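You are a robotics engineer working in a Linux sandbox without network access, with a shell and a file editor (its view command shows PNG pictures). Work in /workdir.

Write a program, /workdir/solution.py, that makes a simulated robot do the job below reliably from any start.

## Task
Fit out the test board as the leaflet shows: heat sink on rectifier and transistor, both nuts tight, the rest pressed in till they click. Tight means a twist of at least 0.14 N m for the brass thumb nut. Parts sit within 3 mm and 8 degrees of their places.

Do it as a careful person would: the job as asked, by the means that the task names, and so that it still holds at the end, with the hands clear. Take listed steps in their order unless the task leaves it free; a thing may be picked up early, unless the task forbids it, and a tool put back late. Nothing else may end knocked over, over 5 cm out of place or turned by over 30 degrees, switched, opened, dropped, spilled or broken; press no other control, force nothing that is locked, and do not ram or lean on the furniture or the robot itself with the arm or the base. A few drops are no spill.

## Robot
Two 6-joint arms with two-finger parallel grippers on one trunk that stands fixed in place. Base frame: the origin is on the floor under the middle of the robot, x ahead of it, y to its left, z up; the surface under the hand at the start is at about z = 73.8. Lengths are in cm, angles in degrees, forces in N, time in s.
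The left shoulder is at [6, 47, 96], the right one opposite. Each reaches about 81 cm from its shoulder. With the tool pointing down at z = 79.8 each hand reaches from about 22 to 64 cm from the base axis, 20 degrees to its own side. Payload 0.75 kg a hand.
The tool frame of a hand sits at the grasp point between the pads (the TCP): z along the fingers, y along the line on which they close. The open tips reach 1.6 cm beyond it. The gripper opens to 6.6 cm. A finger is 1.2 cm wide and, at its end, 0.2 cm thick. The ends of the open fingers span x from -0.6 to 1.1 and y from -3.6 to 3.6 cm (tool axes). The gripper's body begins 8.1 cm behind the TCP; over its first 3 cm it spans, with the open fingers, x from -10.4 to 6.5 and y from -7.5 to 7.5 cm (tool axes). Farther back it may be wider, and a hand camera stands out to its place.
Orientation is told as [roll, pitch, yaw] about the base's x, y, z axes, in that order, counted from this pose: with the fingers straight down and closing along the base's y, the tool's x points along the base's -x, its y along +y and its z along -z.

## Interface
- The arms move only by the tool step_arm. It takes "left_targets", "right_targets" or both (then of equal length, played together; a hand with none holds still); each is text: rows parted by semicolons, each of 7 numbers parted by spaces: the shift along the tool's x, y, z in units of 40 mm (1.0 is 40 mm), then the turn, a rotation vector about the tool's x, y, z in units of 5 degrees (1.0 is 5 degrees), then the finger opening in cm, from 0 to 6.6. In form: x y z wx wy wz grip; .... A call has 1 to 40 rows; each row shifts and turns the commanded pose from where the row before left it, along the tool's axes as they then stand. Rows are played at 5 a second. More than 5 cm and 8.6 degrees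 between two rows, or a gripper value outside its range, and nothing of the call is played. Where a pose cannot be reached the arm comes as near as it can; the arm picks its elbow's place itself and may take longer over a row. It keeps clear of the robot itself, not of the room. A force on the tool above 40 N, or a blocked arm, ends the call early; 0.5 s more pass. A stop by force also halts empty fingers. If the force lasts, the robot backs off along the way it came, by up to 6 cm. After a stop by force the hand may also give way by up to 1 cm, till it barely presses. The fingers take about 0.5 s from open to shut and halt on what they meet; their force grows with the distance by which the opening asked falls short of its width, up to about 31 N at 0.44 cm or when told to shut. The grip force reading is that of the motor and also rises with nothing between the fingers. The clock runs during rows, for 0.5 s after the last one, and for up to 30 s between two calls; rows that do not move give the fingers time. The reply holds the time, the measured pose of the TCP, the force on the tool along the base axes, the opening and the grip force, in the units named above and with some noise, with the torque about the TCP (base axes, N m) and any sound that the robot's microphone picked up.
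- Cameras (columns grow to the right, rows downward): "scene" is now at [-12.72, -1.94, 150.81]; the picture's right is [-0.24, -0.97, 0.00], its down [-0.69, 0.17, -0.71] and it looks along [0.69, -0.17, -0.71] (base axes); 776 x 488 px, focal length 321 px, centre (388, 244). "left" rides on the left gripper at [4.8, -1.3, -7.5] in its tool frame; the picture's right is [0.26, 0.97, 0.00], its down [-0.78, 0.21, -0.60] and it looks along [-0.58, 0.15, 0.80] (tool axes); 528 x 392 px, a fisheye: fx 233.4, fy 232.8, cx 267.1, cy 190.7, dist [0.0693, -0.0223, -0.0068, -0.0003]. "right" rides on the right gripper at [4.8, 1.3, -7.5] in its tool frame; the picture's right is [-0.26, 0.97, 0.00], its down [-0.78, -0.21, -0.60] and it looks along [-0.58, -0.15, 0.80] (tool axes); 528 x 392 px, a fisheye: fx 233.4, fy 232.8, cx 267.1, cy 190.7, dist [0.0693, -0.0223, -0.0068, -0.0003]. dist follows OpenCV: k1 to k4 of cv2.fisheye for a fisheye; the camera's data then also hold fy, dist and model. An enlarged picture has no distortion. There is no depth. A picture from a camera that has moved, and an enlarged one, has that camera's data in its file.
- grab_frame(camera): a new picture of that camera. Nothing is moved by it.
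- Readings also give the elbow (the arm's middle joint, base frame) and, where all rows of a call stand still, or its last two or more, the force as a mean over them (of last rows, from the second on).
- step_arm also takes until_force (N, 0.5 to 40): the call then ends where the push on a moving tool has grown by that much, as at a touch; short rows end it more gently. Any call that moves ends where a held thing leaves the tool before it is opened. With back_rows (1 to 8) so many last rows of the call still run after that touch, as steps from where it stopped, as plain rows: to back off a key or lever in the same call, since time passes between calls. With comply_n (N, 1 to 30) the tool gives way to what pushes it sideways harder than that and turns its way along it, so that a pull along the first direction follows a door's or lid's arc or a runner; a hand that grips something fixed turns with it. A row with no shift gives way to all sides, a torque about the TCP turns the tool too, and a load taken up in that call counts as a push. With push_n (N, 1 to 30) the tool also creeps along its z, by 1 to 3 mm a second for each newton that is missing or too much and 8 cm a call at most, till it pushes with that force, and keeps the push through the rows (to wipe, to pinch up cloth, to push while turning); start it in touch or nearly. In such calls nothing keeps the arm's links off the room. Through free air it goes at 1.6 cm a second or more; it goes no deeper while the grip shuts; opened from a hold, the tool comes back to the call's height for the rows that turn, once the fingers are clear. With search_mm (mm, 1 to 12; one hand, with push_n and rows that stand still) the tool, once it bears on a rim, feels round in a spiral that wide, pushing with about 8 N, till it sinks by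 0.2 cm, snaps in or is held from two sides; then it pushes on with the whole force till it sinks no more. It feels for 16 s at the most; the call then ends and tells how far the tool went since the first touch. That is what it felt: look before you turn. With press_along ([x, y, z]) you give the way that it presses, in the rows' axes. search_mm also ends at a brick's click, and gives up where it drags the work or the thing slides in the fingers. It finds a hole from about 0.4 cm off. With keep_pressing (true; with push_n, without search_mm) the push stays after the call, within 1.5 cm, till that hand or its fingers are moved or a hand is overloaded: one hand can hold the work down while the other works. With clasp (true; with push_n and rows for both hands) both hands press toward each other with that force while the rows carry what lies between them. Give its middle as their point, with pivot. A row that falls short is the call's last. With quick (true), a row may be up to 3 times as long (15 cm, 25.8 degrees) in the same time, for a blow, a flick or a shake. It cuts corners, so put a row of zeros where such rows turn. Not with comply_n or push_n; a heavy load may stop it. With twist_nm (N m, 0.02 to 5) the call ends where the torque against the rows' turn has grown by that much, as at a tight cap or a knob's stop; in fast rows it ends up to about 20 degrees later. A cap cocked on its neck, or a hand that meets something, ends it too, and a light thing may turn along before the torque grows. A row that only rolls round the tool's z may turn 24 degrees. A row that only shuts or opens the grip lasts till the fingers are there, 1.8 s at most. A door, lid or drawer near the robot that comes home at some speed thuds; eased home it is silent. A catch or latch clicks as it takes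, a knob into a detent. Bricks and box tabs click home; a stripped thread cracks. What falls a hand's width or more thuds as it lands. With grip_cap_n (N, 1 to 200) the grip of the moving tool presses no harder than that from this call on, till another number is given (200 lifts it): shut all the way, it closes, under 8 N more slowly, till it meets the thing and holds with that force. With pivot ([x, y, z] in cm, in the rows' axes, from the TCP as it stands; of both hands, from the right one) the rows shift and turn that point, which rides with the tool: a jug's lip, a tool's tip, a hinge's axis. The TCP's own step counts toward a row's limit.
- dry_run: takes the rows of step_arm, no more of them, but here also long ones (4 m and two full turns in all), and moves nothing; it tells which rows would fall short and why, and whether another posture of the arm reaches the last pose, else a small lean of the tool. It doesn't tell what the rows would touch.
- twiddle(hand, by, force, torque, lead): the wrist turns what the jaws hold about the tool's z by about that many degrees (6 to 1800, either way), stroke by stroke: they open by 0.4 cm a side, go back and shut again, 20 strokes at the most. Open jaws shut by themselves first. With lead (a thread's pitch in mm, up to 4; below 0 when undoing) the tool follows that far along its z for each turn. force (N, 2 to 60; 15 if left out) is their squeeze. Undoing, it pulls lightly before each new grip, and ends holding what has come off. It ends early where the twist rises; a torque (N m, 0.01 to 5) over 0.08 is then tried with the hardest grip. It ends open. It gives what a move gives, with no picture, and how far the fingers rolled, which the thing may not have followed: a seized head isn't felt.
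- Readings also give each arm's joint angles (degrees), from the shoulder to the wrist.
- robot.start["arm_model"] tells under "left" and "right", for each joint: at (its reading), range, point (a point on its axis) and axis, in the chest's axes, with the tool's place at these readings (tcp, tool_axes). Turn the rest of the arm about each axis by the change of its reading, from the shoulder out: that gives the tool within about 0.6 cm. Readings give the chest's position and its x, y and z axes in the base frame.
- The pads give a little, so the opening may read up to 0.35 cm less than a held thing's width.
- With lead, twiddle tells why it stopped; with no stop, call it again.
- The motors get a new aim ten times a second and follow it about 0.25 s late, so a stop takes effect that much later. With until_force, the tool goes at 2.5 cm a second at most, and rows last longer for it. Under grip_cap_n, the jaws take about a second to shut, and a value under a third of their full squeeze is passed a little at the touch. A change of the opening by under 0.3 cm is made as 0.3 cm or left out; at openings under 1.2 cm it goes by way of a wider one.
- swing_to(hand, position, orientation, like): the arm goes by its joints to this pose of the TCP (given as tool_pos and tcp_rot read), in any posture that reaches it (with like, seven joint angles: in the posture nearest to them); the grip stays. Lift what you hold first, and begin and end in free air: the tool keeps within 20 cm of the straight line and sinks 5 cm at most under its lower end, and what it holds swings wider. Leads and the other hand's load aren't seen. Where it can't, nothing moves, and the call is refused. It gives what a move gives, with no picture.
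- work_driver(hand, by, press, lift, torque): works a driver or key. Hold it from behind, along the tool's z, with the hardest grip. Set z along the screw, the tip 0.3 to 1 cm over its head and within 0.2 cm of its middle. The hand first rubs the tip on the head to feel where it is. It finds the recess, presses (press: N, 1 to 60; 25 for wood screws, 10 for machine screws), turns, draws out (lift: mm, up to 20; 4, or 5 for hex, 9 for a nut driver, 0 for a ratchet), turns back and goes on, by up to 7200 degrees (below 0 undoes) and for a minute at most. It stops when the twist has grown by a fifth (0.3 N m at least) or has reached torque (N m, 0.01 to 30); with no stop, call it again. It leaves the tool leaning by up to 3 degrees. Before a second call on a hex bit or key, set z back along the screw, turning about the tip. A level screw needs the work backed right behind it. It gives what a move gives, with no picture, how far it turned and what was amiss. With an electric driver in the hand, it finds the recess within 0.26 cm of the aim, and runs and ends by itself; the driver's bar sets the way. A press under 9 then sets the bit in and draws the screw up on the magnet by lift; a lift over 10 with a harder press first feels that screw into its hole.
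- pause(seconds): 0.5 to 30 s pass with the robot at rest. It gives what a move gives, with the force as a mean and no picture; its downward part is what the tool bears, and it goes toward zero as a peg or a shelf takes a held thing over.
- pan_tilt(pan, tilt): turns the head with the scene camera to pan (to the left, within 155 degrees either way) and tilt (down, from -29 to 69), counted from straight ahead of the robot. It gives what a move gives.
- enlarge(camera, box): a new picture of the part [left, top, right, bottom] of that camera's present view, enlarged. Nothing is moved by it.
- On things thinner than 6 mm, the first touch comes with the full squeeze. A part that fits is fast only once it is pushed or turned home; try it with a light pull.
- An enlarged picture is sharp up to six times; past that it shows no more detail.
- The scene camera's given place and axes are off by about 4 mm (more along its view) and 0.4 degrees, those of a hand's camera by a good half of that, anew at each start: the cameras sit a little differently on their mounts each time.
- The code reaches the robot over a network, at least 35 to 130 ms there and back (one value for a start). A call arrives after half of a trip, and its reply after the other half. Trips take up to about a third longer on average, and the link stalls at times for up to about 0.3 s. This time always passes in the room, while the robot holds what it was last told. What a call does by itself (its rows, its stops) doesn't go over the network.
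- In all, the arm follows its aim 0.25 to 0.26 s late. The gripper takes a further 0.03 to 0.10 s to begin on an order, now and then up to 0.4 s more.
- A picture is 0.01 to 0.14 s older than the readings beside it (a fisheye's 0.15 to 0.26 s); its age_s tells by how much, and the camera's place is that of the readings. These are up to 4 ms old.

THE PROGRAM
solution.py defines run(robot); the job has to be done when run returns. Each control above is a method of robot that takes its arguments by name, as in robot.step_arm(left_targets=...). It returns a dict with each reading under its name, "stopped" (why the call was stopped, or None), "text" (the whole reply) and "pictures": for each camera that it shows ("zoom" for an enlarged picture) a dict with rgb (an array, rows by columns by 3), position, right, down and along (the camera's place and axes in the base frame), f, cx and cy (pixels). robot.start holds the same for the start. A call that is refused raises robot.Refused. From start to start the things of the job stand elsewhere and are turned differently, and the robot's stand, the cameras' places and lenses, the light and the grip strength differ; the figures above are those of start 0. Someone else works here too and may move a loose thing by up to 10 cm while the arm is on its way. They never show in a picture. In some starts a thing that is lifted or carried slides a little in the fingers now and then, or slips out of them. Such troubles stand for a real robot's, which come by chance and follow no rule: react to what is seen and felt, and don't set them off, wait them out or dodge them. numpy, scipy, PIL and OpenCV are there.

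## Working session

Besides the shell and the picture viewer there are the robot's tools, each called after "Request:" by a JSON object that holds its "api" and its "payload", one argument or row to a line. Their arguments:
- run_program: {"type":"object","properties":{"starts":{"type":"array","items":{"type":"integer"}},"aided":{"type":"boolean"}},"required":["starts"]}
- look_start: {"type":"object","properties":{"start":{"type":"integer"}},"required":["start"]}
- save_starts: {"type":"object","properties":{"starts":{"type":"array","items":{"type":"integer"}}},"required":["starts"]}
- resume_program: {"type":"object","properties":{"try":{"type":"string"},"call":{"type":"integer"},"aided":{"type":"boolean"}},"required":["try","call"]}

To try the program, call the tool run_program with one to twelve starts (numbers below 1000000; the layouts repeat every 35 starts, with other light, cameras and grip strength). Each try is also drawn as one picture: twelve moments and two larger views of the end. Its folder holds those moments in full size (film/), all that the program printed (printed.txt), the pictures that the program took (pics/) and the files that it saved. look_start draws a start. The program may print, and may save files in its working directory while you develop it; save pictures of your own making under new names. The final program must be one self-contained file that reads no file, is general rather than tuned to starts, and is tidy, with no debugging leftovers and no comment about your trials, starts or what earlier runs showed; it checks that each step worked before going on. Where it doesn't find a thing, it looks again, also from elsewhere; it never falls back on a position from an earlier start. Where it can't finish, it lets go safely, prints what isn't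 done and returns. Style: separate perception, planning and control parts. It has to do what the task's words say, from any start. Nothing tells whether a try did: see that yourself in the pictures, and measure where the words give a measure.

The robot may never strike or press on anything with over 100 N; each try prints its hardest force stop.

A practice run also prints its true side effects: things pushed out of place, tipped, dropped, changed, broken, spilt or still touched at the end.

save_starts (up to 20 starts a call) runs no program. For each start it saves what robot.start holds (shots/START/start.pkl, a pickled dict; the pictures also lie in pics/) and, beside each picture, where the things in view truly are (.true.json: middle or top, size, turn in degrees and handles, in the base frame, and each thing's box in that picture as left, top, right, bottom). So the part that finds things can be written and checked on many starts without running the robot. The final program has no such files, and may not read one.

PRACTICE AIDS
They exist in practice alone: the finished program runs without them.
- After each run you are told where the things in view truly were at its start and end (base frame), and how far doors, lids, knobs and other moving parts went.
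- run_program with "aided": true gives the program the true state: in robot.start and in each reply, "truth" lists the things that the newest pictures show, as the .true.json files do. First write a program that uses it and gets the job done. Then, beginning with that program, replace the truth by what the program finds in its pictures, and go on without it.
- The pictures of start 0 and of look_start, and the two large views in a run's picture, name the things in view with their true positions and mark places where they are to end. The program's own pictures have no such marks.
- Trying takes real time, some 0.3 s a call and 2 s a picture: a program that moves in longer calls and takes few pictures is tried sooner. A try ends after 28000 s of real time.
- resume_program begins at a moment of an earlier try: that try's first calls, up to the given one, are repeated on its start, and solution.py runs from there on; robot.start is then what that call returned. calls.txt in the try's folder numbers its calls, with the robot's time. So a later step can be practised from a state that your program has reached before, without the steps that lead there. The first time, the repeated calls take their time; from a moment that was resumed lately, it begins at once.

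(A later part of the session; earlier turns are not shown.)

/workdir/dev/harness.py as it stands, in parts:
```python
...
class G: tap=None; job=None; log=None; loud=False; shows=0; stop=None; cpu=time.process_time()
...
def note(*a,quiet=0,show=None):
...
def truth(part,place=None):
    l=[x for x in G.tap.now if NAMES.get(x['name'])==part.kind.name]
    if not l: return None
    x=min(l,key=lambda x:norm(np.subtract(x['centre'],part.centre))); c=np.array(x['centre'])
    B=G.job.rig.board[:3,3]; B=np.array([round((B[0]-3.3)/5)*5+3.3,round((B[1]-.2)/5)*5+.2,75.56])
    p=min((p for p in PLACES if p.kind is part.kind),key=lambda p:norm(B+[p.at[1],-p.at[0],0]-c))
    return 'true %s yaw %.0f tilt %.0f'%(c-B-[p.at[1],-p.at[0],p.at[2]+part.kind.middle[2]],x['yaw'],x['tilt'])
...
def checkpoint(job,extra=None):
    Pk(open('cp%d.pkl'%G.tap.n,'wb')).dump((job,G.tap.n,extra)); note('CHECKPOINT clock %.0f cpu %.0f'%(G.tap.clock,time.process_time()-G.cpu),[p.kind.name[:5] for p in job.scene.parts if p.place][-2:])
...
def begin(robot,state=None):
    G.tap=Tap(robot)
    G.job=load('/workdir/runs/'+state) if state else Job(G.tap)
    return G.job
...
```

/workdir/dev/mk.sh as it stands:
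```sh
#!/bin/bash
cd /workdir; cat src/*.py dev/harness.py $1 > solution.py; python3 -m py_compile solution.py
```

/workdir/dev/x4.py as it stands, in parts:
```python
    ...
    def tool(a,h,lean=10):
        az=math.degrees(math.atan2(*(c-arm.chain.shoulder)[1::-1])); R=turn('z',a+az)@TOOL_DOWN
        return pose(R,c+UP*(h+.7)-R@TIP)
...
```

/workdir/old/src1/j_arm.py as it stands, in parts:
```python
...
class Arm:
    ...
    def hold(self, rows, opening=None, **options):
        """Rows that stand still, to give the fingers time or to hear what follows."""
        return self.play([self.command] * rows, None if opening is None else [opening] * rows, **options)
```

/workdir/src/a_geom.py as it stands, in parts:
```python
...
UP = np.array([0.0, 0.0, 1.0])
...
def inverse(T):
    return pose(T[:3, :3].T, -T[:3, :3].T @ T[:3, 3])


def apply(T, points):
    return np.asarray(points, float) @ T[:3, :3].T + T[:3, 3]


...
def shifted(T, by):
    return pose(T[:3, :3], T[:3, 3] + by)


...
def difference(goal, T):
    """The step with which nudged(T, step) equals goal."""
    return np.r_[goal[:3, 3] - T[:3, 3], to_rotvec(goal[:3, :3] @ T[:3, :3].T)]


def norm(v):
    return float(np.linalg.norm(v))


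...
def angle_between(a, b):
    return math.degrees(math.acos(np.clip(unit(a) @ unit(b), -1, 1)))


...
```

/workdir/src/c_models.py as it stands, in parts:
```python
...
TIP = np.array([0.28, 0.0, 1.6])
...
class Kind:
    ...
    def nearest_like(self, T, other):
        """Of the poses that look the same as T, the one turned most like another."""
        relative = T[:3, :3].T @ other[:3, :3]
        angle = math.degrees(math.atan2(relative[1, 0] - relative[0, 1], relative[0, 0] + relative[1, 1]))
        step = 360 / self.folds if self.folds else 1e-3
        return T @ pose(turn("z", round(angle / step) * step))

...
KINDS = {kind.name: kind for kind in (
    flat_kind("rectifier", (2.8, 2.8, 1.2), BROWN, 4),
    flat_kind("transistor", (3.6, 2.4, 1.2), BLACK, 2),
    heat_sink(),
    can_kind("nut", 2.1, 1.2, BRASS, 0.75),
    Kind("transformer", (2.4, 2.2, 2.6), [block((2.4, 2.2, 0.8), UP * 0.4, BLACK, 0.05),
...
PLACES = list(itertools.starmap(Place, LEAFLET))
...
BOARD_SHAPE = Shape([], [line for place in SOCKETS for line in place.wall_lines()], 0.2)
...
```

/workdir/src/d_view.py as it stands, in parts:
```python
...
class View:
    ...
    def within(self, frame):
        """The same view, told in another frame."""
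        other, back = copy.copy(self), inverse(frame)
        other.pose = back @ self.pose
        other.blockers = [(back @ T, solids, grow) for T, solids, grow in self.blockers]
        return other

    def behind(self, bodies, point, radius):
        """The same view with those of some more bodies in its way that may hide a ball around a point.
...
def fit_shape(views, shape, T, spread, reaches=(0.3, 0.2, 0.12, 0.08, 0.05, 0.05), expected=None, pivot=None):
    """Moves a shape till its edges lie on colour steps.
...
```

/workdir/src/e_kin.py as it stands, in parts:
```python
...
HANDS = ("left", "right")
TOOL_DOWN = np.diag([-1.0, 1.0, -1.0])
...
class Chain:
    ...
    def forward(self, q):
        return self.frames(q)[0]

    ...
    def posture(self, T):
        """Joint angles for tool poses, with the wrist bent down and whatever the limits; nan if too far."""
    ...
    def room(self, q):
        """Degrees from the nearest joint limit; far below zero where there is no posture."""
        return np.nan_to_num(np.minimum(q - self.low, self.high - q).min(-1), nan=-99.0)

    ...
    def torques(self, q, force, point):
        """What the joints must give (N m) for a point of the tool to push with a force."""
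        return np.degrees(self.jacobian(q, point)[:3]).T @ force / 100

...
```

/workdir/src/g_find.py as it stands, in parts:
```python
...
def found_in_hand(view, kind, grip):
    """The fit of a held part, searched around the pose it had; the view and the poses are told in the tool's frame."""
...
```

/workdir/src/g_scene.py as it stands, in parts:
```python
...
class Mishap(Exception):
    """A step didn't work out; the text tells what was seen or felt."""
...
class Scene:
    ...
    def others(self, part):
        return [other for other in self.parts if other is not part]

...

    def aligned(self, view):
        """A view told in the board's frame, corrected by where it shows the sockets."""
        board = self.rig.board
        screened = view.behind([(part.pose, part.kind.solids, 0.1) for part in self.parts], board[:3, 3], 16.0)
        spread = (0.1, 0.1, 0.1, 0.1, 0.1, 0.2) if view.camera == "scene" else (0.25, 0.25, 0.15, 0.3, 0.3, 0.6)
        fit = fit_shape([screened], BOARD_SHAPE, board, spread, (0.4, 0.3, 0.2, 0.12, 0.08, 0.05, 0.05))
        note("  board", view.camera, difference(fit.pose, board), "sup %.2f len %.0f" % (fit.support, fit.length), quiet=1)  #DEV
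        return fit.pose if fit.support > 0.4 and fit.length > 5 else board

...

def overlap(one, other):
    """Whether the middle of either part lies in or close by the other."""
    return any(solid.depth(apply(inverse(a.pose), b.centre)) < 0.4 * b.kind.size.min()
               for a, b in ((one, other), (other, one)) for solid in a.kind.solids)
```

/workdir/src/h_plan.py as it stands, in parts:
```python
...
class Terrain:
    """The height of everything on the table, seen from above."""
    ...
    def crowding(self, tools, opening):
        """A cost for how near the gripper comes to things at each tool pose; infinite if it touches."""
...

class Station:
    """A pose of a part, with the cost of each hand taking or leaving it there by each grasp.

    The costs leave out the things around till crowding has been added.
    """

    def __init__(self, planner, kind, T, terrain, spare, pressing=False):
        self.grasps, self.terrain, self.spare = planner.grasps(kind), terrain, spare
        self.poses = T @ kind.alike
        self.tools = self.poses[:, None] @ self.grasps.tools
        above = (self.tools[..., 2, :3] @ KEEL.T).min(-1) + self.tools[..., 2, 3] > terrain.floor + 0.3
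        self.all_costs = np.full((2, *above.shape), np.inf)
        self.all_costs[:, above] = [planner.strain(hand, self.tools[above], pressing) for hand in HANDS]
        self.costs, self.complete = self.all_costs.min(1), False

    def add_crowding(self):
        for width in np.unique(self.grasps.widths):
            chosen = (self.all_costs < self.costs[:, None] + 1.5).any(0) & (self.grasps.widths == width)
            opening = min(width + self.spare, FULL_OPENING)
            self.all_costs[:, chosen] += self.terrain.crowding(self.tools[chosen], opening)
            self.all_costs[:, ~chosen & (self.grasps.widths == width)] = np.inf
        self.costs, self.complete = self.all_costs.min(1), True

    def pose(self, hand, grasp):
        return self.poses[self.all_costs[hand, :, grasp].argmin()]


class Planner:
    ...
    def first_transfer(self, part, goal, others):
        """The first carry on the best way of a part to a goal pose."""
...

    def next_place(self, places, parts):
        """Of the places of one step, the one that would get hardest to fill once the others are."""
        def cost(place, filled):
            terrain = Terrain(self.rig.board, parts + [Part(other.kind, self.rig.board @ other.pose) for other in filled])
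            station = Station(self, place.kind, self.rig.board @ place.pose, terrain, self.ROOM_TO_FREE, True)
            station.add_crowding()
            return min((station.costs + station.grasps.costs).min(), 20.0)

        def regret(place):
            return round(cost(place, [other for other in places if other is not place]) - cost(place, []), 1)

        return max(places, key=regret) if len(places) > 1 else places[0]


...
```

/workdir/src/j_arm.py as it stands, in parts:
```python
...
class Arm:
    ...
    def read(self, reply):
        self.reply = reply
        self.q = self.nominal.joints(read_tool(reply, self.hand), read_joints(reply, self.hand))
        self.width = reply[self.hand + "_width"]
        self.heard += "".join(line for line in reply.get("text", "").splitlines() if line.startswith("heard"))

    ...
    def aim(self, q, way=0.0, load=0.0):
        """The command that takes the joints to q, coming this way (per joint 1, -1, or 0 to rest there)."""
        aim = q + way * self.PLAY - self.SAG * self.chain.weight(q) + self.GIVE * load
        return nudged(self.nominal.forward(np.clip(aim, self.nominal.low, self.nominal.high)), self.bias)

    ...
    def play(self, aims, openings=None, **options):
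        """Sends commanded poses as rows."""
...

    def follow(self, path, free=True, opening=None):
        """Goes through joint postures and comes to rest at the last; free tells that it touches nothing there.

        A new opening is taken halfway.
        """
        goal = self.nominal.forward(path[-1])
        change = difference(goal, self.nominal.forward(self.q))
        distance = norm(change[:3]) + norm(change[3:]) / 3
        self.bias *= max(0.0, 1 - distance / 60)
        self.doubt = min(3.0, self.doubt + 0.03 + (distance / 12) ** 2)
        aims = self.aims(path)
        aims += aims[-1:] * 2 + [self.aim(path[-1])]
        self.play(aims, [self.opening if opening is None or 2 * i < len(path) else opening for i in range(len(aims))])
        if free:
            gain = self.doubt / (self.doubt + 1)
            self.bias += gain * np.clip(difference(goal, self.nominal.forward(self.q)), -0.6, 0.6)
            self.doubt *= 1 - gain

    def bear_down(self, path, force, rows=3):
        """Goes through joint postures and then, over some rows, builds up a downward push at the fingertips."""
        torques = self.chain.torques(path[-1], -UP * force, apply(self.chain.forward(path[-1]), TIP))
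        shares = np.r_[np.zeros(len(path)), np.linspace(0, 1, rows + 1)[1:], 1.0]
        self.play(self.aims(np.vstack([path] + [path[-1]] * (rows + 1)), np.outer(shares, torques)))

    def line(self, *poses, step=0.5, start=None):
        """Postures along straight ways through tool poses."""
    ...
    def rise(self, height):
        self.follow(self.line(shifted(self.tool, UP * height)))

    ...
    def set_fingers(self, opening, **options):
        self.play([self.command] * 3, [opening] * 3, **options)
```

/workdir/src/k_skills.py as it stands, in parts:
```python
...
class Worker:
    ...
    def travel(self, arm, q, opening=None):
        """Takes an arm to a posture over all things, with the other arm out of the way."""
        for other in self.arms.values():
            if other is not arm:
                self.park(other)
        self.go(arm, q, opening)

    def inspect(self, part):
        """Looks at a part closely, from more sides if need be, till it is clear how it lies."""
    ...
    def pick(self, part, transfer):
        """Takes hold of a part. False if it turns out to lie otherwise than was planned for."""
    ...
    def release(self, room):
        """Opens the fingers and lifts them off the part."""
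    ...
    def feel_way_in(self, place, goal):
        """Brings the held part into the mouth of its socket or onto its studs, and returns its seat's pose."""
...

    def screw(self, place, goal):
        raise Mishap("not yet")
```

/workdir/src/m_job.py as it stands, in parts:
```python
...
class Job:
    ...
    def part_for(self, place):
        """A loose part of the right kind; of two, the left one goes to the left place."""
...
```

View /workdir/pics/m.png

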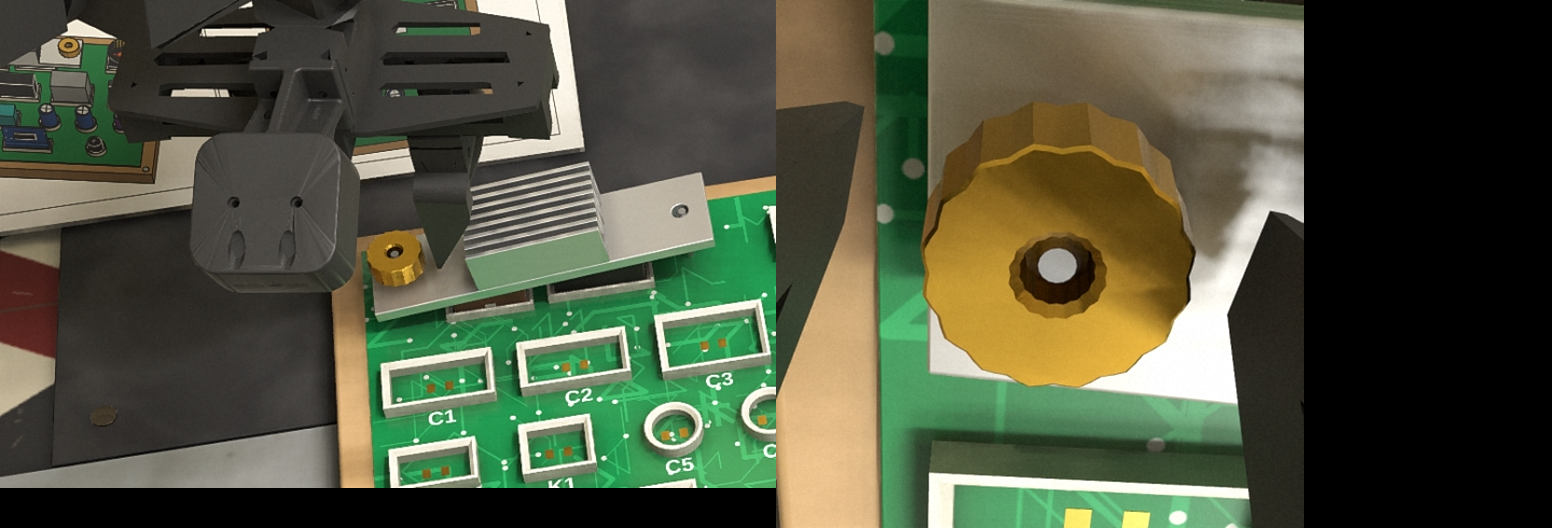

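```bash
cd /workdir; python3 - <<'E'
p='src/g_scene.py'; s=open(p).read()
a=s.index('    def aligned('); b=s.index('def overlap(')
s=s[:a]+'''    def board_seen(self, view):
        """The board's pose as a view shows it."""
        board = self.rig.board
        screened = view.behind([(part.pose, part.kind.solids, 0.1) for part in self.parts], board[:3, 3], 16.0)
        spread = (0.1, 0.1, 0.1, 0.1, 0.1, 0.2) if view.camera == "scene" else (0.25, 0.25, 0.15, 0.3, 0.3, 0.6)
        fit = fit_shape([screened], BOARD_SHAPE, board, spread, (0.4, 0.3, 0.2, 0.12, 0.08, 0.05, 0.05))
        note("  board", view.camera, difference(fit.pose, board), "sup %.2f len %.0f" % (fit.support, fit.length), quiet=1)  #DEV
        return fit.pose if fit.support > 0.4 and fit.length > 5 else board

    def board_views(self, hand, point, size):
        """Views of a spot on the board from a hand and from the head, each with the board's pose as it shows it."""
        return [(view, self.board_seen(view)) for view in (self.look(hand, point, size), self.look("scene", point, 18.0))]

    def fit_on_board(self, views, part, expected, spread, pivot=None):
        """The fit of a part, in the board's frame, to such views."""
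        views = [self.screened(view, part).within(board) for view, board in views]
        fit = fit_shape(views, part.kind.shape, expected, spread, (0.3, 0.2, 0.12, 0.08, 0.05, 0.05), pivot=pivot)
        note("on board", part.kind.name, difference(fit.pose, expected), "sd", np.sqrt(np.diag(fit.covariance))[:3], "sup %.2f len %.1f" % (fit.support, fit.length), truth(part), show=(views[-1], part.kind, fit.pose))  #DEV
        return fit

    def see_held(self, hold):
        """Corrects how a part sits in a hand from that hand's camera, and returns the view."""
        arm, part = hold.arm, hold.part
        view = self.look(arm.hand, part.centre - UP, max(part.kind.span + 3.0, 9.0))
        fit = found_in_hand(view.within(arm.tool), part.kind, hold.grip)
        note("in hand", difference(fit.pose, hold.grip), "sup %.2f len %.1f" % (fit.support, fit.length), show=(view, part.kind, arm.tool @ fit.pose))  #DEV
        hold.grip = fit.pose if fit.support > 0.35 else hold.grip
        hold.follow()
        return view

    def see_over_board(self, hold):
        """The fit of a held part in the board's frame, from pictures that show both."""
        views = [self.see_held(hold), self.look("scene", hold.part.centre, 18.0)]
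        views = [(view, self.board_seen(view)) for view in views]
        into_board = inverse(views[0][1])
        return self.fit_on_board(views, hold.part, into_board @ hold.part.pose, (0.15, 0.15, 0.15, 1, 1, 1),
                                 apply(into_board @ hold.arm.tool, TIP))

    def see_in_place(self, part, place, hand):
        """Corrects the pose of a part that should sit in a place; True if it does."""
        expected = part.kind.nearest_like(place.pose, inverse(self.rig.board) @ part.pose)
        fit = self.fit_on_board(self.board_views(hand, part.centre, part.kind.span + 7.0), part, expected,
                                (0.15, 0.15, 0.15, 3, 3, 3))
        part.pose = self.rig.board @ fit.pose
        miss = norm(apply(fit.pose, part.kind.middle) - apply(expected, part.kind.middle))
        return fit.support > 0.45 and miss < 0.28 and angle_between(fit.pose[:3, 2], UP) < 4.5

    def see_nut(self, nut, place, hand):
        """How high a nut stands over the heat sink's place, and how far that is tipped up at its other end."""
        sink = next(part for part in self.parts if part.kind.name == "heat sink")
        views = self.board_views(hand, (nut.centre + sink.centre) / 2, 16.0)
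        height = (inverse(self.rig.board) @ nut.pose)[2, 3] - place.at[2]
        seen = self.fit_on_board(views, nut, shifted(place.pose, UP * height), (0.02, 0.02, 0.2, 0.2, 0.2, 0.2))
        level = sink.kind.nearest_like(sink.place.pose, inverse(self.rig.board) @ sink.pose)
        plate = self.fit_on_board(views, sink, level, (0.1, 0.1, 0.05, 0.3, 2.0, 0.7), place.at).pose
        if seen.support < 0.4:
            raise Mishap("the nut isn't seen on its stud")
        nut.pose = self.rig.board @ seen.pose
        ends = apply(plate @ inverse(level), [place.at, 2 * sink.place.at - place.at])
        return seen.pose[2, 3] - place.at[2], np.diff(ends[:, 2])[0] + 2 * (place.at[2] - sink.place.at[2])


'''+s[b:]
open(p,'w').write(s)

p='src/h_plan.py'; s=open(p).read()
s=s.replace('''    def next_place(''','''    def ratchet(self, foot, terrain):
        """The widest stroke with which a hand can turn a nut that stands at a point."""
        pinch, headings = foot + UP * KINDS["nut"].grips[0][0][2], np.arange(170, -171, -4.0)
        best = None
        for hand, lean, roll in itertools.product(HANDS, range(0, 61, 5), (0, 180)):
            chain = self.rig.chains[hand]
            outward = math.degrees(math.atan2(*(foot - chain.shoulder)[1::-1]))
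            tools = np.array([pose(rot, pinch + 0.15 * rot[:, 2] - rot @ TIP) for rot in (
                turn("z", outward + heading) @ turn("y", -lean) @ TOOL_DOWN @ turn("z", roll) for heading in headings)])
            q = chain.posture(tools)
            good = (chain.room(q) > 2.5) & (np.abs(np.gradient(q, axis=0)).max(1) < 16)
            good[good] = terrain.crowding(tools[good], Ratchet.OPENING) < 0.5
            for usable, run in itertools.groupby(range(len(tools)), lambda i: good[i]):
                run = list(run)
                merit = min(4.0 * (len(run) - 1), 240.0) - 0.2 * lean + min(chain.room(q[run]).min(), 8.0)
                if usable and len(run) > 4 and (best is None or merit > best[0]):
                    best = merit, Ratchet(hand, tools[run], 4.0)
        if best is None:
            raise Mishap("no hand can turn the nut")
        note("ratchet", best[1].hand, best[1].stroke, "lean", round(angle_between(best[1].tools[0][:3, 2], -UP)))  #DEV
        return best[1]

    def next_place(''')
s=s.replace('''class Station:''','''class Ratchet:
    """The tool's poses, a step of angle apart and clockwise, for one stroke on a nut that is right down."""

    OPENING, PITCH = 3.2, 0.08

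    def __init__(self, hand, tools, step):
        self.hand, self.tools, self.step = hand, tools, step
        self.stroke = step * (len(tools) - 1)

    def poses(self, angle, height):
        """Poses for a stroke of about so many degrees, below zero to undo, that begins at a height."""
        count = min(len(self.tools), 1 + max(1, round(abs(angle) / self.step)))
        first = (len(self.tools) - count) // 2
        tools = self.tools[first:first + count][::1 if angle > 0 else -1]
        turns = np.sign(angle) * np.arange(count) * self.step / 360
        return np.array([shifted(T, UP * max(0.0, height - self.PITCH * share)) for T, share in zip(tools, turns)])


class Station:''')
open(p,'w').write(s)

p='src/j_arm.py'; s=open(p).read()
s=s.replace('''    def follow(self, path, free=True, opening=None):
        """Goes through joint postures and comes to rest at the last; free tells that it touches nothing there.

        A new opening is taken halfway.
        """
        goal = self.nominal.forward(path[-1])
        change = difference(goal, self.nominal.forward(self.q))
        distance = norm(change[:3]) + norm(change[3:]) / 3
''','''    def follow(self, path, opening=None, familiar=False):
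        """Goes through joint postures and comes to rest at the last, in free air; a new opening is taken halfway.

        familiar tells that the bias was learnt there.
        """
        goal = self.nominal.forward(path[-1])
        change = difference(goal, self.nominal.forward(self.q))
        distance = 0.0 if familiar else norm(change[:3]) + norm(change[3:]) / 3
''')
s=s.replace('''        if free:
            gain = self.doubt / (self.doubt + 1)
            self.bias += gain * np.clip(difference(goal, self.nominal.forward(self.q)), -0.6, 0.6)
            self.doubt *= 1 - gain
''','''        gain = self.doubt / (self.doubt + 1)
        self.bias += gain * np.clip(difference(goal, self.nominal.forward(self.q)), -0.6, 0.6)
        self.doubt *= 1 - gain
''')
open(p,'w').write(s)

p='src/k_skills.py'; s=open(p).read()
a=s.index('    def screw(')
s=s[:a]+'''    def start_nut(self, place, goal):
        """Puts the held nut on its stud and lets go of it."""
        self.feel_way_in(place, goal)
        self.hold.arm.bear_down(self.hold.arm.line(shifted(self.hold.arm.tool, -UP * 0.15)), self.TOUCH)
        self.release(self.planner.ROOM_TO_PICK)


class Wrench:
    """A hand at work on a nut that sits on its stud."""

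    def __init__(self, worker, nut, place):
        self.scene, self.nut, self.place = worker.scene, nut, place
        terrain = Terrain(worker.rig.board, worker.scene.others(nut))
        foot = apply(worker.rig.board, place.at)
        self.ratchet = worker.planner.ratchet(foot, terrain)
        self.arm = worker.arms[self.ratchet.hand]
        self.height = nut.pose[2, 3] - foot[2]
        middle = self.ratchet.poses(8.0, self.height)[1]
        worker.travel(self.arm, self.arm.chain.posture(shifted(middle, UP * 1.8)), Ratchet.OPENING)
        view = self.scene.look(self.arm.hand, nut.centre, 12.0)
        self.shift = apply(self.scene.board_seen(view), place.at) - foot
        self.arm.follow(self.arm.line(shifted(middle, self.shift)))
        self.at = len(self.ratchet.tools) // 2

    def look(self):
        self.height, tipped = self.scene.see_nut(self.nut, self.place, self.arm.hand)
        return tipped

    def stroke(self, angle, push=0.0, **grip):
        """Takes the nut, turns it by up to an angle and lets go; returns the angle and how far the tool fell short."""
        arm, ratchet = self.arm, self.ratchet
        tools = pose(None, self.shift) @ ratchet.poses(angle, self.height)
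        all_tools = pose(None, self.shift + UP * self.height) @ ratchet.tools
        now, first = (np.abs(all_tools[:, :3, :3] - T[:3, :3]).sum((1, 2)).argmin() for T in (arm.tool, tools[0]))
        way = np.linspace(now, first, 1 + math.ceil(abs(first - now) / 2)).round().astype(int)[1:]
        arm.follow(arm.chain.posture(np.array([shifted(all_tools[i], UP * 0.3) for i in way] + [tools[0]])), familiar=True)
        for _ in range(2):
            miss = apply(arm.tool, TIP) - apply(tools[0], TIP)
            if norm(miss) > 0.25:
                arm.follow(arm.line(shifted(tools[0], UP * 0.4), tools[0]))
        path = arm.chain.posture(tools[::-2][::-1])
        load = arm.chain.torques(path[-1], -UP * push, apply(tools[-1], TIP))
        aims = [arm.command] * 4 + arm.aims(np.vstack([path, path[-1]]), [load] * (len(path) + 1))
        arm.play(aims, [0.0] * len(aims), **grip)
        lag = difference(arm.tool, tools[-1])
        note("stroke", "miss", miss, "end", lag, "w", arm.width, "Mz", arm.reply[arm.hand + "_moment"][2], "g", arm.reply[arm.hand + "_grasp_force"], "h %.3f" % self.height, (truth(self.nut) or "")[15:], quiet=0)  #DEV
        arm.play([arm.aim(path[-1])] * 3, [Ratchet.OPENING] * 3)
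        turned_by = np.sign(angle) * ratchet.step * (len(tools) - 1)
        self.height = max(0.0, self.height - Ratchet.PITCH * turned_by / 360)
        return turned_by, lag[5]

    def turn(self, angle, push=0.0):
        while abs(angle) > self.ratchet.step:
            angle -= self.stroke(angle, push)[0]

    def leave(self):
        self.arm.rise(2.2)
'''
open(p,'w').write(s)
E
cat > dev/x5.py <<'E'
def run(robot):
    job=begin(robot,'026_start14/cp122.pkl'); w=job.worker; place=PLACES[3]
    part=w.hold.part; job.scene.look('right',np.array([30,-44,74.]),2)
    w.release(.9); part.place=place; W=Wrench(w,part,place); tot=0
    def look():
        t=W.look(); job.scene.look('scene',part.centre,5); job.scene.look('left',part.centre,4); note('LOOK',tot,'h %.3f tipped %.3f'%(W.height,t),truth(part)); return t
    look()
    for k in range(3):
        W.turn(600,2*(k==0)); tot+=600; look()
    checkpoint(job,W)
    for k in range(12):
        W.turn(80); tot+=80
        if look()>.2: break
    checkpoint(job,W)
    for k in range(4):
        W.turn(-32); tot-=32
        if look()<.04: break
    W.leave(); checkpoint(job)
    place=PLACES[4]; part=job.part_for(place); w.inspect(part)
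    tr=job.planner.first_transfer(part,job.rig.board@place.pose,job.scene.others(part)); w.pick(part,tr)
    w.start_nut(place,inverse(job.rig.board)@tr.end); part.place=place; W=Wrench(w,part,place); tot=0; look()
    for k in range(3):
        W.turn(600,2*(k==0)); tot+=600; look()
    checkpoint(job,W)
E
dev/mk.sh dev/x5.py
```

```text
(no output)
```

Request:
{"api": "resume_program", "payload": {
  "try": "runs/026_start14",
  "call": 122,
  "aided": true
}}

```text
start 14: the program ran to its end; ended at 799 s after 229 calls; force stops 0; side effects: none; picture: runs/029_start14/film.png
truly, at the start (base frame, cm): bridge rectifier middle [28.7, -30.6, 74.4], turned 1.0 degrees; power transistor middle [39.7, 23.4, 74.4], turned -58.0 degrees; long heat sink middle [29.3, -8.2, 75.0], turned -107.0 degrees; choke coil middle [41.0, -36.5, 74.7], turned -5.0 degrees; black box capacitor middle [36.7, -14.9, 74.6], turned 19.0 degrees; black box capacitor middle [24.0, 24.5, 74.6], turned -116.0 degrees; grey box capacitor middle [34.9, -29.0, 74.9], turned 171.0 degrees; small transformer middle [30.4, -21.1, 75.1], turned 116.0 degrees; yellow box capacitor middle [36.0, 17.7, 74.4], turned 108.0 degrees; plug-in relay middle [28.2, -45.4, 74.5], turned 35.0 degrees; blue can capacitor middle [31.1, 26.3, 74.6], turned 51.0 degrees; blue can capacitor middle [43.7, -19.3, 74.6], turned -171.0 degrees; purple can capacitor middle [32.0, 13.7, 74.4], turned 118.0 degrees; fuse carrier middle [46.6, -41.6, 74.1], turned -107.0 degrees; control card middle [35.7, -46.5, 73.9], turned -59.0 degrees; round buzzer middle [35.2, -24.6, 74.5], turned 2.0 degrees
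truly, at the end (base frame, cm): bridge rectifier middle [49.3, 5.6, 76.2], turned 0.0 degrees; power transistor middle [49.3, 1.2, 76.2], turned 90.0 degrees; long heat sink middle [49.3, 3.3, 78.0], turned -90.0 degrees; choke coil middle [41.0, -36.5, 74.7], turned -5.0 degrees; black box capacitor middle [36.7, -14.9, 74.6], turned 19.0 degrees; black box capacitor middle [24.0, 24.5, 74.6], turned -116.0 degrees; grey box capacitor middle [34.9, -29.0, 74.9], turned 171.0 degrees; small transformer middle [30.4, -21.1, 75.1], turned 116.0 degrees; yellow box capacitor middle [36.0, 17.7, 74.4], turned 108.0 degrees; plug-in relay middle [28.2, -45.4, 74.5], turned 35.0 degrees; blue can capacitor middle [31.1, 26.3, 74.6], turned 51.0 degrees; blue can capacitor middle [43.7, -19.3, 74.6], turned -171.0 degrees; purple can capacitor middle [32.0, 13.7, 74.4], turned 118.0 degrees; fuse carrier middle [46.6, -41.6, 74.1], turned -107.0 degrees; control card middle [35.7, -46.5, 73.9], turned -59.0 degrees; round buzzer middle [35.2, -24.6, 74.5], turned 2.0 degrees
```

```bash
cd /workdir; grep "LOOK\|CHECK\|ratchet\|peck\|<" runs/029_start14/log.txt | cut -c1-130;  grep "stroke" runs/029_start14/log.txt | cut -c1-170 | sed -n '1,9p;16,22p'; grep "on board" runs/029_start14/log.txt | sed -n '1,4p' | cut -c1-150
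```

```text
126 ratchet left 340.0 lean 0
133 LOOK 0 h 0.621 tipped -0.234 true [0.00 0.00 0.54] yaw -99 tilt 0
147 LOOK 600 h 0.453 tipped 0.044 true [0.00 0.00 0.44] yaw 24 tilt 0
160 LOOK 1200 h 0.306 tipped 0.004 true [0.00 0.00 0.34] yaw 144 tilt 0
173 LOOK 1800 h 0.174 tipped -0.046 true [0.00 0.00 0.14] yaw -95 tilt 0
173 CHECKPOINT clock 437 cpu 2 ['nut', 'heat ']
180 LOOK 1880 h 0.140 tipped 0.017 true [0.00 0.00 0.14] yaw -177 tilt 0
187 LOOK 1960 h 0.151 tipped -0.041 true [0.00 0.00 0.14] yaw 102 tilt 0
194 LOOK 2040 h 0.154 tipped -0.069 true [0.00 0.00 0.14] yaw 22 tilt 0
201 LOOK 2120 h 0.079 tipped 0.014 true [0.00 0.00 0.14] yaw -61 tilt 0
210 LOOK 2200 h 0.068 tipped 0.001 true [0.00 0.00 0.04] yaw -145 tilt 0
217 LOOK 2280 h 0.052 tipped 0.056 true [0.00 0.00 0.04] yaw 135 tilt 0
224 LOOK 2360 h 0.044 tipped 0.290 true [0.00 0.00 0.04] yaw 54 tilt 0
224 CHECKPOINT clock 514 cpu 4 ['nut', 'heat ']
231 LOOK 2328 h 0.076 tipped 0.439 true [0.00 0.00 0.04] yaw 85 tilt 0
238 LOOK 2296 h 0.073 tipped 0.360 true [0.00 0.00 0.04] yaw 116 tilt 0
245 LOOK 2264 h 0.082 tipped 0.263 true [0.00 0.00 0.04] yaw 148 tilt 0
252 LOOK 2232 h 0.103 tipped 0.198 true [0.00 0.00 0.04] yaw 179 tilt 0
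253 CHECKPOINT clock 547 cpu 5 ['nut', 'heat ']
268  peck [ 0.12 -0.43] -> [ 0.21 -0.41] z -0.15 [ 0.28 -0.25 -0.23]
269  peck [0.00 0.00] -> [-0.30  0.11] z -0.15 [ 0.15 -0.08  0.06]
270  peck [0.00 0.00] -> [-0.02  0.03] z -0.57 [ 0.44  0.00 -0.05]
274 ratchet right 132.0 lean 20
281 LOOK 0 h 0.577 tipped -0.160
300 LOOK 600 h 0.418 tipped 0.015
326 LOOK 1200 h 0.315 tipped -0.092
351 LOOK 1800 h 0.200 tipped -0.108
351 CHECKPOINT clock 798 cpu 8 ['nut', 'heat ']
136 stroke miss [ 0.13 -0.08  0.15] end [ 0.12 -0.00  0.12 -0.10 -0.35 -0.07] w 1.94 Mz 0.12 g 33.2 h 0.621  0.54] yaw -78 tilt 0
142 stroke miss [-0.06  0.08 -0.24] end [-0.05  0.03 -0.24 -0.10  0.00  0.35] w 1.94 Mz 0.14 g 33.1 h 0.546  0.44] yaw 24 tilt 0
151 stroke miss [0.06 0.05 0.04] end [ 0.05  0.05  0.04 -0.32 -0.19  0.43] w 1.94 Mz 0.11 g 32.9 h 0.453  0.34] yaw 44 tilt 0
155 stroke miss [-0.09  0.10 -0.20] end [ 0.03  0.07 -0.14 -0.25 -0.01 -0.04] w 1.94 Mz 0.12 g 33.0 h 0.378  0.34] yaw 144 tilt 0
164 stroke miss [ 0.10 -0.06 -0.12] end [ 0.14 -0.00 -0.14 -0.45 -0.22  0.36] w 1.94 Mz 0.1 g 32.8 h 0.306  0.24] yaw 165 tilt 0
168 stroke miss [-0.03  0.04 -0.17] end [ 0.02  0.05 -0.14 -0.14 -0.19  0.05] w 1.94 Mz 0.12 g 33.4 h 0.231  0.14] yaw -95 tilt 0
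175 stroke miss [ 0.03 -0.05 -0.17] end [ 0.04 -0.02 -0.19 -0.26 -0.11  0.31] w 1.94 Mz 0.12 g 32.7 h 0.174  0.14] yaw -177 tilt 0
182 stroke miss [-0.03 -0.03 -0.08] end [ 0.02  0.10 -0.09 -0.04  0.26  0.07] w 1.98 Mz 0.09 g 33.5 h 0.140  0.14] yaw 102 tilt 0
189 stroke miss [-0.07 -0.02 -0.11] end [ 0.04  0.07 -0.13 -0.18  0.18  0.22] w 1.94 Mz 0.08 g 33.3 h 0.151  0.14] yaw 22 tilt 0
240 stroke miss [ 0.03 -0.17  0.11] end [ 0.18 -0.04  0.13 -0.08 -0.24 -0.44] w 1.94 Mz -0.12 g 32.9 h 0.073  0.04] yaw 148 tilt 0
247 stroke miss [ 0.08  0.01 -0.02] end [ 0.08  0.00 -0.02  0.09 -0.09 -0.22] w 1.98 Mz -0.12 g 33.2 h 0.082  0.04] yaw 179 tilt 0
283 stroke miss [-0.10 -0.13 -0.14] end [-0.04  0.09 -0.08  0.68  0.38  0.14] w 1.94 Mz 0.14 g 33.4 h 0.577 
286 stroke miss [-0.01  0.01  0.17] end [ 0.03  0.10  0.22  0.43  0.01 -0.10] w 1.98 Mz 0.13 g 32.7 h 0.548 
289 stroke miss [ 0.04 -0.05 -0.22] end [-0.06  0.12 -0.19  0.37  0.27  0.18] w 1.94 Mz 0.17 g 32.9 h 0.518 
292 stroke miss [0.00 0.01 0.20] end [ 0.04  0.09  0.20  0.42 -0.05  0.01] w 1.98 Mz 0.12 g 33.2 h 0.489 
295 stroke miss [-0.05 -0.05  0.16] end [-0.06  0.05  0.17  0.27 -0.02 -0.09] w 1.94 Mz 0.13 g 32.6 h 0.460 
131 on board nut [-0.00  0.01  0.15 -0.02 -0.01  0.00] sd [0.01 0.02 0.04] sup 0.71 len 15.6
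131 on board heat sink [-0.04  0.21 -0.17  0.30  1.20  0.99] sd [0.01 0.02 0.03] sup 0.89 len 153.0 true [ 0.10  0.00 -0.01] yaw -90 tilt 0
145 on board nut [ 0.00 -0.00 -0.17  0.01 -0.00  0.00] sd [0.02 0.02 0.06] sup 0.74 len 9.4
145 on board heat sink [-0.03  0.03  0.01 -0.15 -0.23 -0.14] sd [0.01 0.01 0.01] sup 0.82 len 196.5 true [ 0.10  0.00 -0.01] yaw -90 tilt 0
```

```bash
cd /workdir; cat > dev/x6.py <<'E'
def run(robot):
    job=begin(robot,'029_start14/cp351.pkl'); w=job.worker; W=G.extra
    def zoom(W):
        o='left' if W.arm.hand=='right' else 'right'
        job.scene.look(o,job.arms[o].tool[:3,3]-UP*30,2); job.scene.look('scene',W.nut.centre,5); job.scene.look(W.arm.hand,W.nut.centre,4)
    zoom(W)
    for k in range(4): W.stroke(132)
    for k in range(9): W.stroke(40)
    W.stroke(132); W.stroke(132)
    note('LOOK',W.look(),W.height); W.leave(); checkpoint(job)
    nut=[p for p in job.scene.parts if p.place is PLACES[3]][0]; W=Wrench(w,nut,PLACES[3]); zoom(W)
    for k in range(8): W.stroke(40)
    note('LOOK',W.look(),W.height); W.leave()
    nut=[p for p in job.scene.parts if p.place is PLACES[4]][0]; W=Wrench(w,nut,PLACES[4]); zoom(W)
    for k in range(3): W.stroke(40)
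    note('LOOK',W.look(),W.height); W.leave(); checkpoint(job)
E
dev/mk.sh dev/x6.py
```

```text
(no output)
```

Request:
{"api": "resume_program", "payload": {
  "try": "runs/029_start14",
  "call": 351,
  "aided": true
}}

```text
start 14: the program ran to its end; ended at 1070 s after 119 calls; force stops 0; side effects: none; picture: runs/030_start14/film.png
truly, at the start (base frame, cm): bridge rectifier middle [28.7, -30.6, 74.4], turned 1.0 degrees; power transistor middle [39.7, 23.4, 74.4], turned -58.0 degrees; long heat sink middle [29.3, -8.2, 75.0], turned -107.0 degrees; choke coil middle [41.0, -36.5, 74.7], turned -5.0 degrees; black box capacitor middle [36.7, -14.9, 74.6], turned 19.0 degrees; black box capacitor middle [24.0, 24.5, 74.6], turned -116.0 degrees; grey box capacitor middle [34.9, -29.0, 74.9], turned 171.0 degrees; small transformer middle [30.4, -21.1, 75.1], turned 116.0 degrees; yellow box capacitor middle [36.0, 17.7, 74.4], turned 108.0 degrees; plug-in relay middle [28.2, -45.4, 74.5], turned 35.0 degrees; blue can capacitor middle [31.1, 26.3, 74.6], turned 51.0 degrees; blue can capacitor middle [43.7, -19.3, 74.6], turned -171.0 degrees; purple can capacitor middle [32.0, 13.7, 74.4], turned 118.0 degrees; fuse carrier middle [46.6, -41.6, 74.1], turned -107.0 degrees; control card middle [35.7, -46.5, 73.9], turned -59.0 degrees; round buzzer middle [35.2, -24.6, 74.5], turned 2.0 degrees
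truly, at the end (base frame, cm): bridge rectifier middle [49.3, 5.6, 76.2], turned 0.0 degrees; power transistor middle [49.3, 1.2, 76.2], turned 90.0 degrees; long heat sink middle [49.4, 3.3, 78.0], turned -90.0 degrees; choke coil middle [41.0, -36.5, 74.7], turned -5.0 degrees; black box capacitor middle [36.7, -14.9, 74.6], turned 19.0 degrees; black box capacitor middle [24.0, 24.5, 74.6], turned -116.0 degrees; grey box capacitor middle [34.9, -29.0, 74.9], turned 171.0 degrees; small transformer middle [30.4, -21.1, 75.1], turned 116.0 degrees; yellow box capacitor middle [36.0, 17.7, 74.4], turned 108.0 degrees; plug-in relay middle [28.2, -45.4, 74.5], turned 35.0 degrees; blue can capacitor middle [31.1, 26.3, 74.6], turned 51.0 degrees; blue can capacitor middle [43.7, -19.3, 74.6], turned -171.0 degrees; purple can capacitor middle [32.0, 13.7, 74.4], turned 118.0 degrees; fuse carrier middle [46.6, -41.6, 74.1], turned -107.0 degrees; control card middle [35.7, -46.5, 73.9], turned -59.0 degrees; round buzzer middle [35.2, -24.6, 74.5], turned 2.0 degrees
```

```bash
cd /workdir; grep "LOOK\|CHECK\|ratchet\|stroke\|<" runs/030_start14/log.txt | sed 's/miss \[[^]]*\] //' | cut -c1-130
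```

```text
357 stroke end [-0.02  0.12  0.12 -0.10 -0.18  0.48] w 1.94 Mz 0.14 g 33.4 h 0.200  0.14] yaw 154 tilt 0
360 stroke end [-0.05  0.09  0.02  0.04 -0.42  0.26] w 1.94 Mz 0.12 g 33.1 h 0.170  0.14] yaw 23 tilt 0
365 stroke end [-0.08  0.12 -0.49 -0.01  0.08  0.46] w 1.98 Mz 0.14 g 33.0 h 0.141  0.14] yaw -113 tilt 0
368 stroke end [-0.04  0.12  0.16 -0.13 -0.20  0.35] w 1.94 Mz 0.11 g 32.5 h 0.112  0.14] yaw 115 tilt 0
371 stroke end [-0.15  0.00  0.15 -0.50 -0.01  0.08] w 1.94 Mz 0.15 g 32.6 h 0.082  0.04] yaw 75 tilt 0
375 stroke end [-0.04  0.03 -0.08 -0.12 -0.15  0.66] w 1.94 Mz 0.31 g 33.2 h 0.073  0.04] yaw 45 tilt 0
378 stroke end [ 0.12  0.13  0.20 -0.09 -0.53  0.43] w 1.94 Mz 0.33 g 33.0 h 0.065  0.04] yaw 22 tilt 0
382 stroke end [ 0.05  0.07  0.19 -0.15 -0.39  0.80] w 1.94 Mz 0.31 g 32.6 h 0.056  0.04] yaw 19 tilt 0
385 stroke end [-0.01  0.05  0.11 -0.18 -0.11  0.62] w 1.94 Mz 0.27 g 33.1 h 0.047  0.04] yaw 18 tilt 0
388 stroke end [-0.01  0.05  0.08 -0.11 -0.39  0.63] w 1.94 Mz 0.33 g 33.1 h 0.038  0.04] yaw 17 tilt 0
391 stroke end [ 0.09  0.10  0.14 -0.08 -0.30  0.64] w 1.94 Mz 0.3 g 32.8 h 0.029  0.04] yaw 15 tilt 0
394 stroke end [ 0.06  0.07  0.12 -0.24 -0.29  0.60] w 1.94 Mz 0.25 g 32.8 h 0.020  0.04] yaw 15 tilt 0
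398 stroke end [-0.04  0.04 -0.06  0.02 -0.09  0.82] w 1.94 Mz 0.24 g 32.7 h 0.011  0.04] yaw 14 tilt 0
403 stroke end [-0.83  0.45 -0.25 -0.37  0.64  0.71] w 1.67 Mz 0.08 g 32.9 h 0.002  0.04] yaw 6 tilt 0
408 stroke end [-0.80  0.41 -0.29 -0.41  0.44  0.70] w 1.71 Mz 0.05 g 32.6 h 0.000  0.04] yaw 5 tilt 0
411 LOOK 0.1524629655972175 0.23507184496922195
412 CHECKPOINT clock 948 cpu 1 ['nut', 'heat ']
412 ratchet left 340.0 lean 0
421 stroke end [ 0.04 -0.02  0.04 -0.11 -0.04  0.30] w 1.98 Mz 0.27 g 33.4 h 0.103  0.04] yaw 180 tilt 0
424 stroke end [ 0.05 -0.01 -0.07 -0.00  0.12  0.46] w 1.98 Mz 0.3 g 33.5 h 0.094  0.04] yaw 180 tilt 0
427 stroke end [ 0.03  0.01 -0.08 -0.18 -0.02  0.58] w 1.98 Mz 0.25 g 33.5 h 0.085  0.04] yaw 179 tilt 0
430 stroke end [ 0.08 -0.06  0.01 -0.09  0.04  0.19] w 1.98 Mz 0.23 g 32.7 h 0.076  0.04] yaw 179 tilt 0
433 stroke end [ 0.04 -0.01  0.02 -0.02  0.10  0.26] w 1.98 Mz 0.29 g 33.0 h 0.067  0.04] yaw 179 tilt 0
436 stroke end [ 0.04  0.00 -0.01 -0.20  0.09  0.60] w 1.98 Mz 0.34 g 33.0 h 0.058  0.04] yaw 178 tilt 0
441 stroke end [ 0.02  0.05 -0.17 -0.01  0.43  0.78] w 1.98 Mz 0.36 g 33.2 h 0.049  0.04] yaw 178 tilt 0
444 stroke end [ 0.10 -0.09  0.06 -0.13 -0.05  0.49] w 1.98 Mz 0.28 g 32.9 h 0.040  0.04] yaw 178 tilt 0
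447 LOOK -0.13145283788148387 0.045393751186683984
448 ratchet right 132.0 lean 20
459 stroke end [-0.05  0.02  0.03  0.09 -0.10  0.05] w 1.94 Mz 0.24 g 33.2 h 0.235  0.04] yaw 5 tilt 0
463 stroke end [ 0.12  0.10  0.17  0.10 -0.48 -0.13] w 1.94 Mz 0.02 g 32.7 h 0.226  0.04] yaw 5 tilt 0
466 stroke end [ 0.07  0.07  0.16 -0.12 -0.24  0.07] w 1.94 Mz 0.06 g 33.0 h 0.217  0.04] yaw 5 tilt 0
469 LOOK -0.09690349590728065 0.3727340527162182
470 CHECKPOINT clock 1070 cpu 3 ['nut', 'heat ']
```

```bash
cd /workdir; python3 - <<'E'
p='src/k_skills.py'; s=open(p).read()
s=s.replace('''        aims = [arm.command] * 4 + arm.aims(np.vstack([path, path[-1]]), [load] * (len(path) + 1))
        arm.play(aims, [0.0] * len(aims), **grip)
''','''        aims = arm.aims(np.vstack([path, path[-1]]), [load] * (len(path) + 1))
        arm.set_fingers(0.0)
        try: arm.play(aims, **grip)
        except Mishap: G.stopped=True; note('STOP', arm.reply['text'][:0], 'cmd-meas', difference(arm.aim(arm.q), arm.command))
''')
s=s.replace("arm.play([arm.aim(path[-1])] * 3, [Ratchet.OPENING] * 3)","arm.set_fingers(Ratchet.OPENING)")
open(p,'w').write(s)
E
cat > dev/x6.py <<'E'
def run(robot):
    job=begin(robot,'029_start14/cp351.pkl'); w=job.worker; W=G.extra
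    def zoom(W):
        o='left' if W.arm.hand=='right' else 'right'
        job.scene.look(o,job.arms[o].tool[:3,3]-UP*30,2); job.scene.look('scene',W.nut.centre,5); job.scene.look(W.arm.hand,W.nut.centre,4)
    zoom(W)
    for t in (.1,.07,.05,.1,.1,.1,.1,.14,.17,.2,.23,.26,.3,.35):
        note('twist',t); W.stroke(132 if G.tap.n<372 else 48,twist_nm=t)
E
dev/mk.sh dev/x6.py
```

```text
(no output)
```

Request:
{"api": "resume_program", "payload": {
  "try": "runs/029_start14",
  "call": 351,
  "aided": true
}}

```text
start 14: the program ran to its end; ended at 961 s after 67 calls; force stops 0; side effects: none; picture: runs/031_start14/film.png
truly, at the start (base frame, cm): bridge rectifier middle [28.7, -30.6, 74.4], turned 1.0 degrees; power transistor middle [39.7, 23.4, 74.4], turned -58.0 degrees; long heat sink middle [29.3, -8.2, 75.0], turned -107.0 degrees; choke coil middle [41.0, -36.5, 74.7], turned -5.0 degrees; black box capacitor middle [36.7, -14.9, 74.6], turned 19.0 degrees; black box capacitor middle [24.0, 24.5, 74.6], turned -116.0 degrees; grey box capacitor middle [34.9, -29.0, 74.9], turned 171.0 degrees; small transformer middle [30.4, -21.1, 75.1], turned 116.0 degrees; yellow box capacitor middle [36.0, 17.7, 74.4], turned 108.0 degrees; plug-in relay middle [28.2, -45.4, 74.5], turned 35.0 degrees; blue can capacitor middle [31.1, 26.3, 74.6], turned 51.0 degrees; blue can capacitor middle [43.7, -19.3, 74.6], turned -171.0 degrees; purple can capacitor middle [32.0, 13.7, 74.4], turned 118.0 degrees; fuse carrier middle [46.6, -41.6, 74.1], turned -107.0 degrees; control card middle [35.7, -46.5, 73.9], turned -59.0 degrees; round buzzer middle [35.2, -24.6, 74.5], turned 2.0 degrees
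truly, at the end (base frame, cm): bridge rectifier middle [49.3, 5.6, 76.2], turned 0.0 degrees; power transistor middle [49.3, 1.2, 76.2], turned 90.0 degrees; long heat sink middle [49.3, 3.3, 78.0], turned -91.0 degrees; choke coil middle [41.0, -36.5, 74.7], turned -5.0 degrees; black box capacitor middle [36.7, -14.9, 74.6], turned 19.0 degrees; black box capacitor middle [24.0, 24.5, 74.6], turned -116.0 degrees; grey box capacitor middle [34.9, -29.0, 74.9], turned 171.0 degrees; small transformer middle [30.4, -21.1, 75.1], turned 116.0 degrees; yellow box capacitor middle [36.0, 17.7, 74.4], turned 108.0 degrees; plug-in relay middle [28.2, -45.4, 74.5], turned 35.0 degrees; blue can capacitor middle [31.1, 26.3, 74.6], turned 51.0 degrees; blue can capacitor middle [43.7, -19.3, 74.6], turned -171.0 degrees; purple can capacitor middle [32.0, 13.7, 74.4], turned 118.0 degrees; fuse carrier middle [46.6, -41.6, 74.1], turned -107.0 degrees; control card middle [35.7, -46.5, 73.9], turned -59.0 degrees; round buzzer middle [35.2, -24.6, 74.5], turned 2.0 degrees
```

```bash
cd /workdir; cut -c1-190 runs/031_start14/log.txt | sed 's/ g 3.*h 0.... / /'
```

```text
354 twist 0.1
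358 stroke miss [-0.08 -0.12 -0.06] end [-0.11  0.14  0.05  0.01 -0.36  0.41] w 1.94 Mz 0.15 
359 twist 0.07
364 stroke miss [-0.12 -0.10 -0.21] end [-0.06  0.10 -0.11  0.15 -0.16  0.64] w 1.94 Mz 0.09 
365 twist 0.05
369 stroke miss [-0.00 -0.06  0.13] end [-0.03  0.13  0.12 -0.27 -0.24  0.12] w 1.98 Mz 0.08 
370 twist 0.1
374 stroke miss [-0.05  0.02  0.17] end [ 0.00  0.10  0.19 -0.11 -0.37  0.30] w 1.94 Mz 0.11 
375 twist 0.1
378 stroke miss [-0.11 -0.15 -0.15] end [-0.12  0.04 -0.10 -0.41 -0.15  0.40] w 1.94 Mz 0.13 
379 twist 0.1
382 stroke miss [-0.02  0.04 -0.00] end [ 0.06  0.09  0.06 -0.08 -0.44  0.63] w 1.94 Mz 0.23 
383 twist 0.1
386 stroke miss [0.04 0.03 0.06] end [ 0.13  0.10  0.11 -0.01 -0.24  0.48] w 1.98 Mz 0.16 
387 twist 0.14
390 stroke miss [0.11 0.11 0.08] end [ 0.12  0.10  0.10 -0.01 -0.64  0.54] w 1.98 Mz 0.3 
391 twist 0.17
396 stroke miss [-0.04 -0.05 -0.32] end [ 0.10  0.09  0.02 -0.04 -0.30  0.61] w 1.98 Mz 0.3 
397 twist 0.2
400 stroke miss [0.06 0.17 0.07] end [ 0.14  0.12  0.07 -0.13 -0.33  0.73] w 1.94 Mz 0.3 
401 twist 0.23
404 stroke miss [ 0.06  0.02 -0.07] end [ 0.01  0.07 -0.04 -0.16 -0.36  0.70] w 1.94 Mz 0.39 
405 twist 0.26
409 stroke miss [ 0.06 -0.02 -0.23] end [ 0.04  0.10 -0.20 -0.48 -0.10  0.76] w 1.94 Mz 0.31 
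410 twist 0.3
413 stroke miss [0.06 0.11 0.06] end [ 0.20  0.14  0.08 -0.26 -0.49  0.57] w 1.94 Mz 0.28 
414 twist 0.35
417 stroke miss [-0.03  0.14 -0.17] end [ 0.07  0.11 -0.11 -0.31 -0.11  0.80] w 1.94 Mz 0.28 
```

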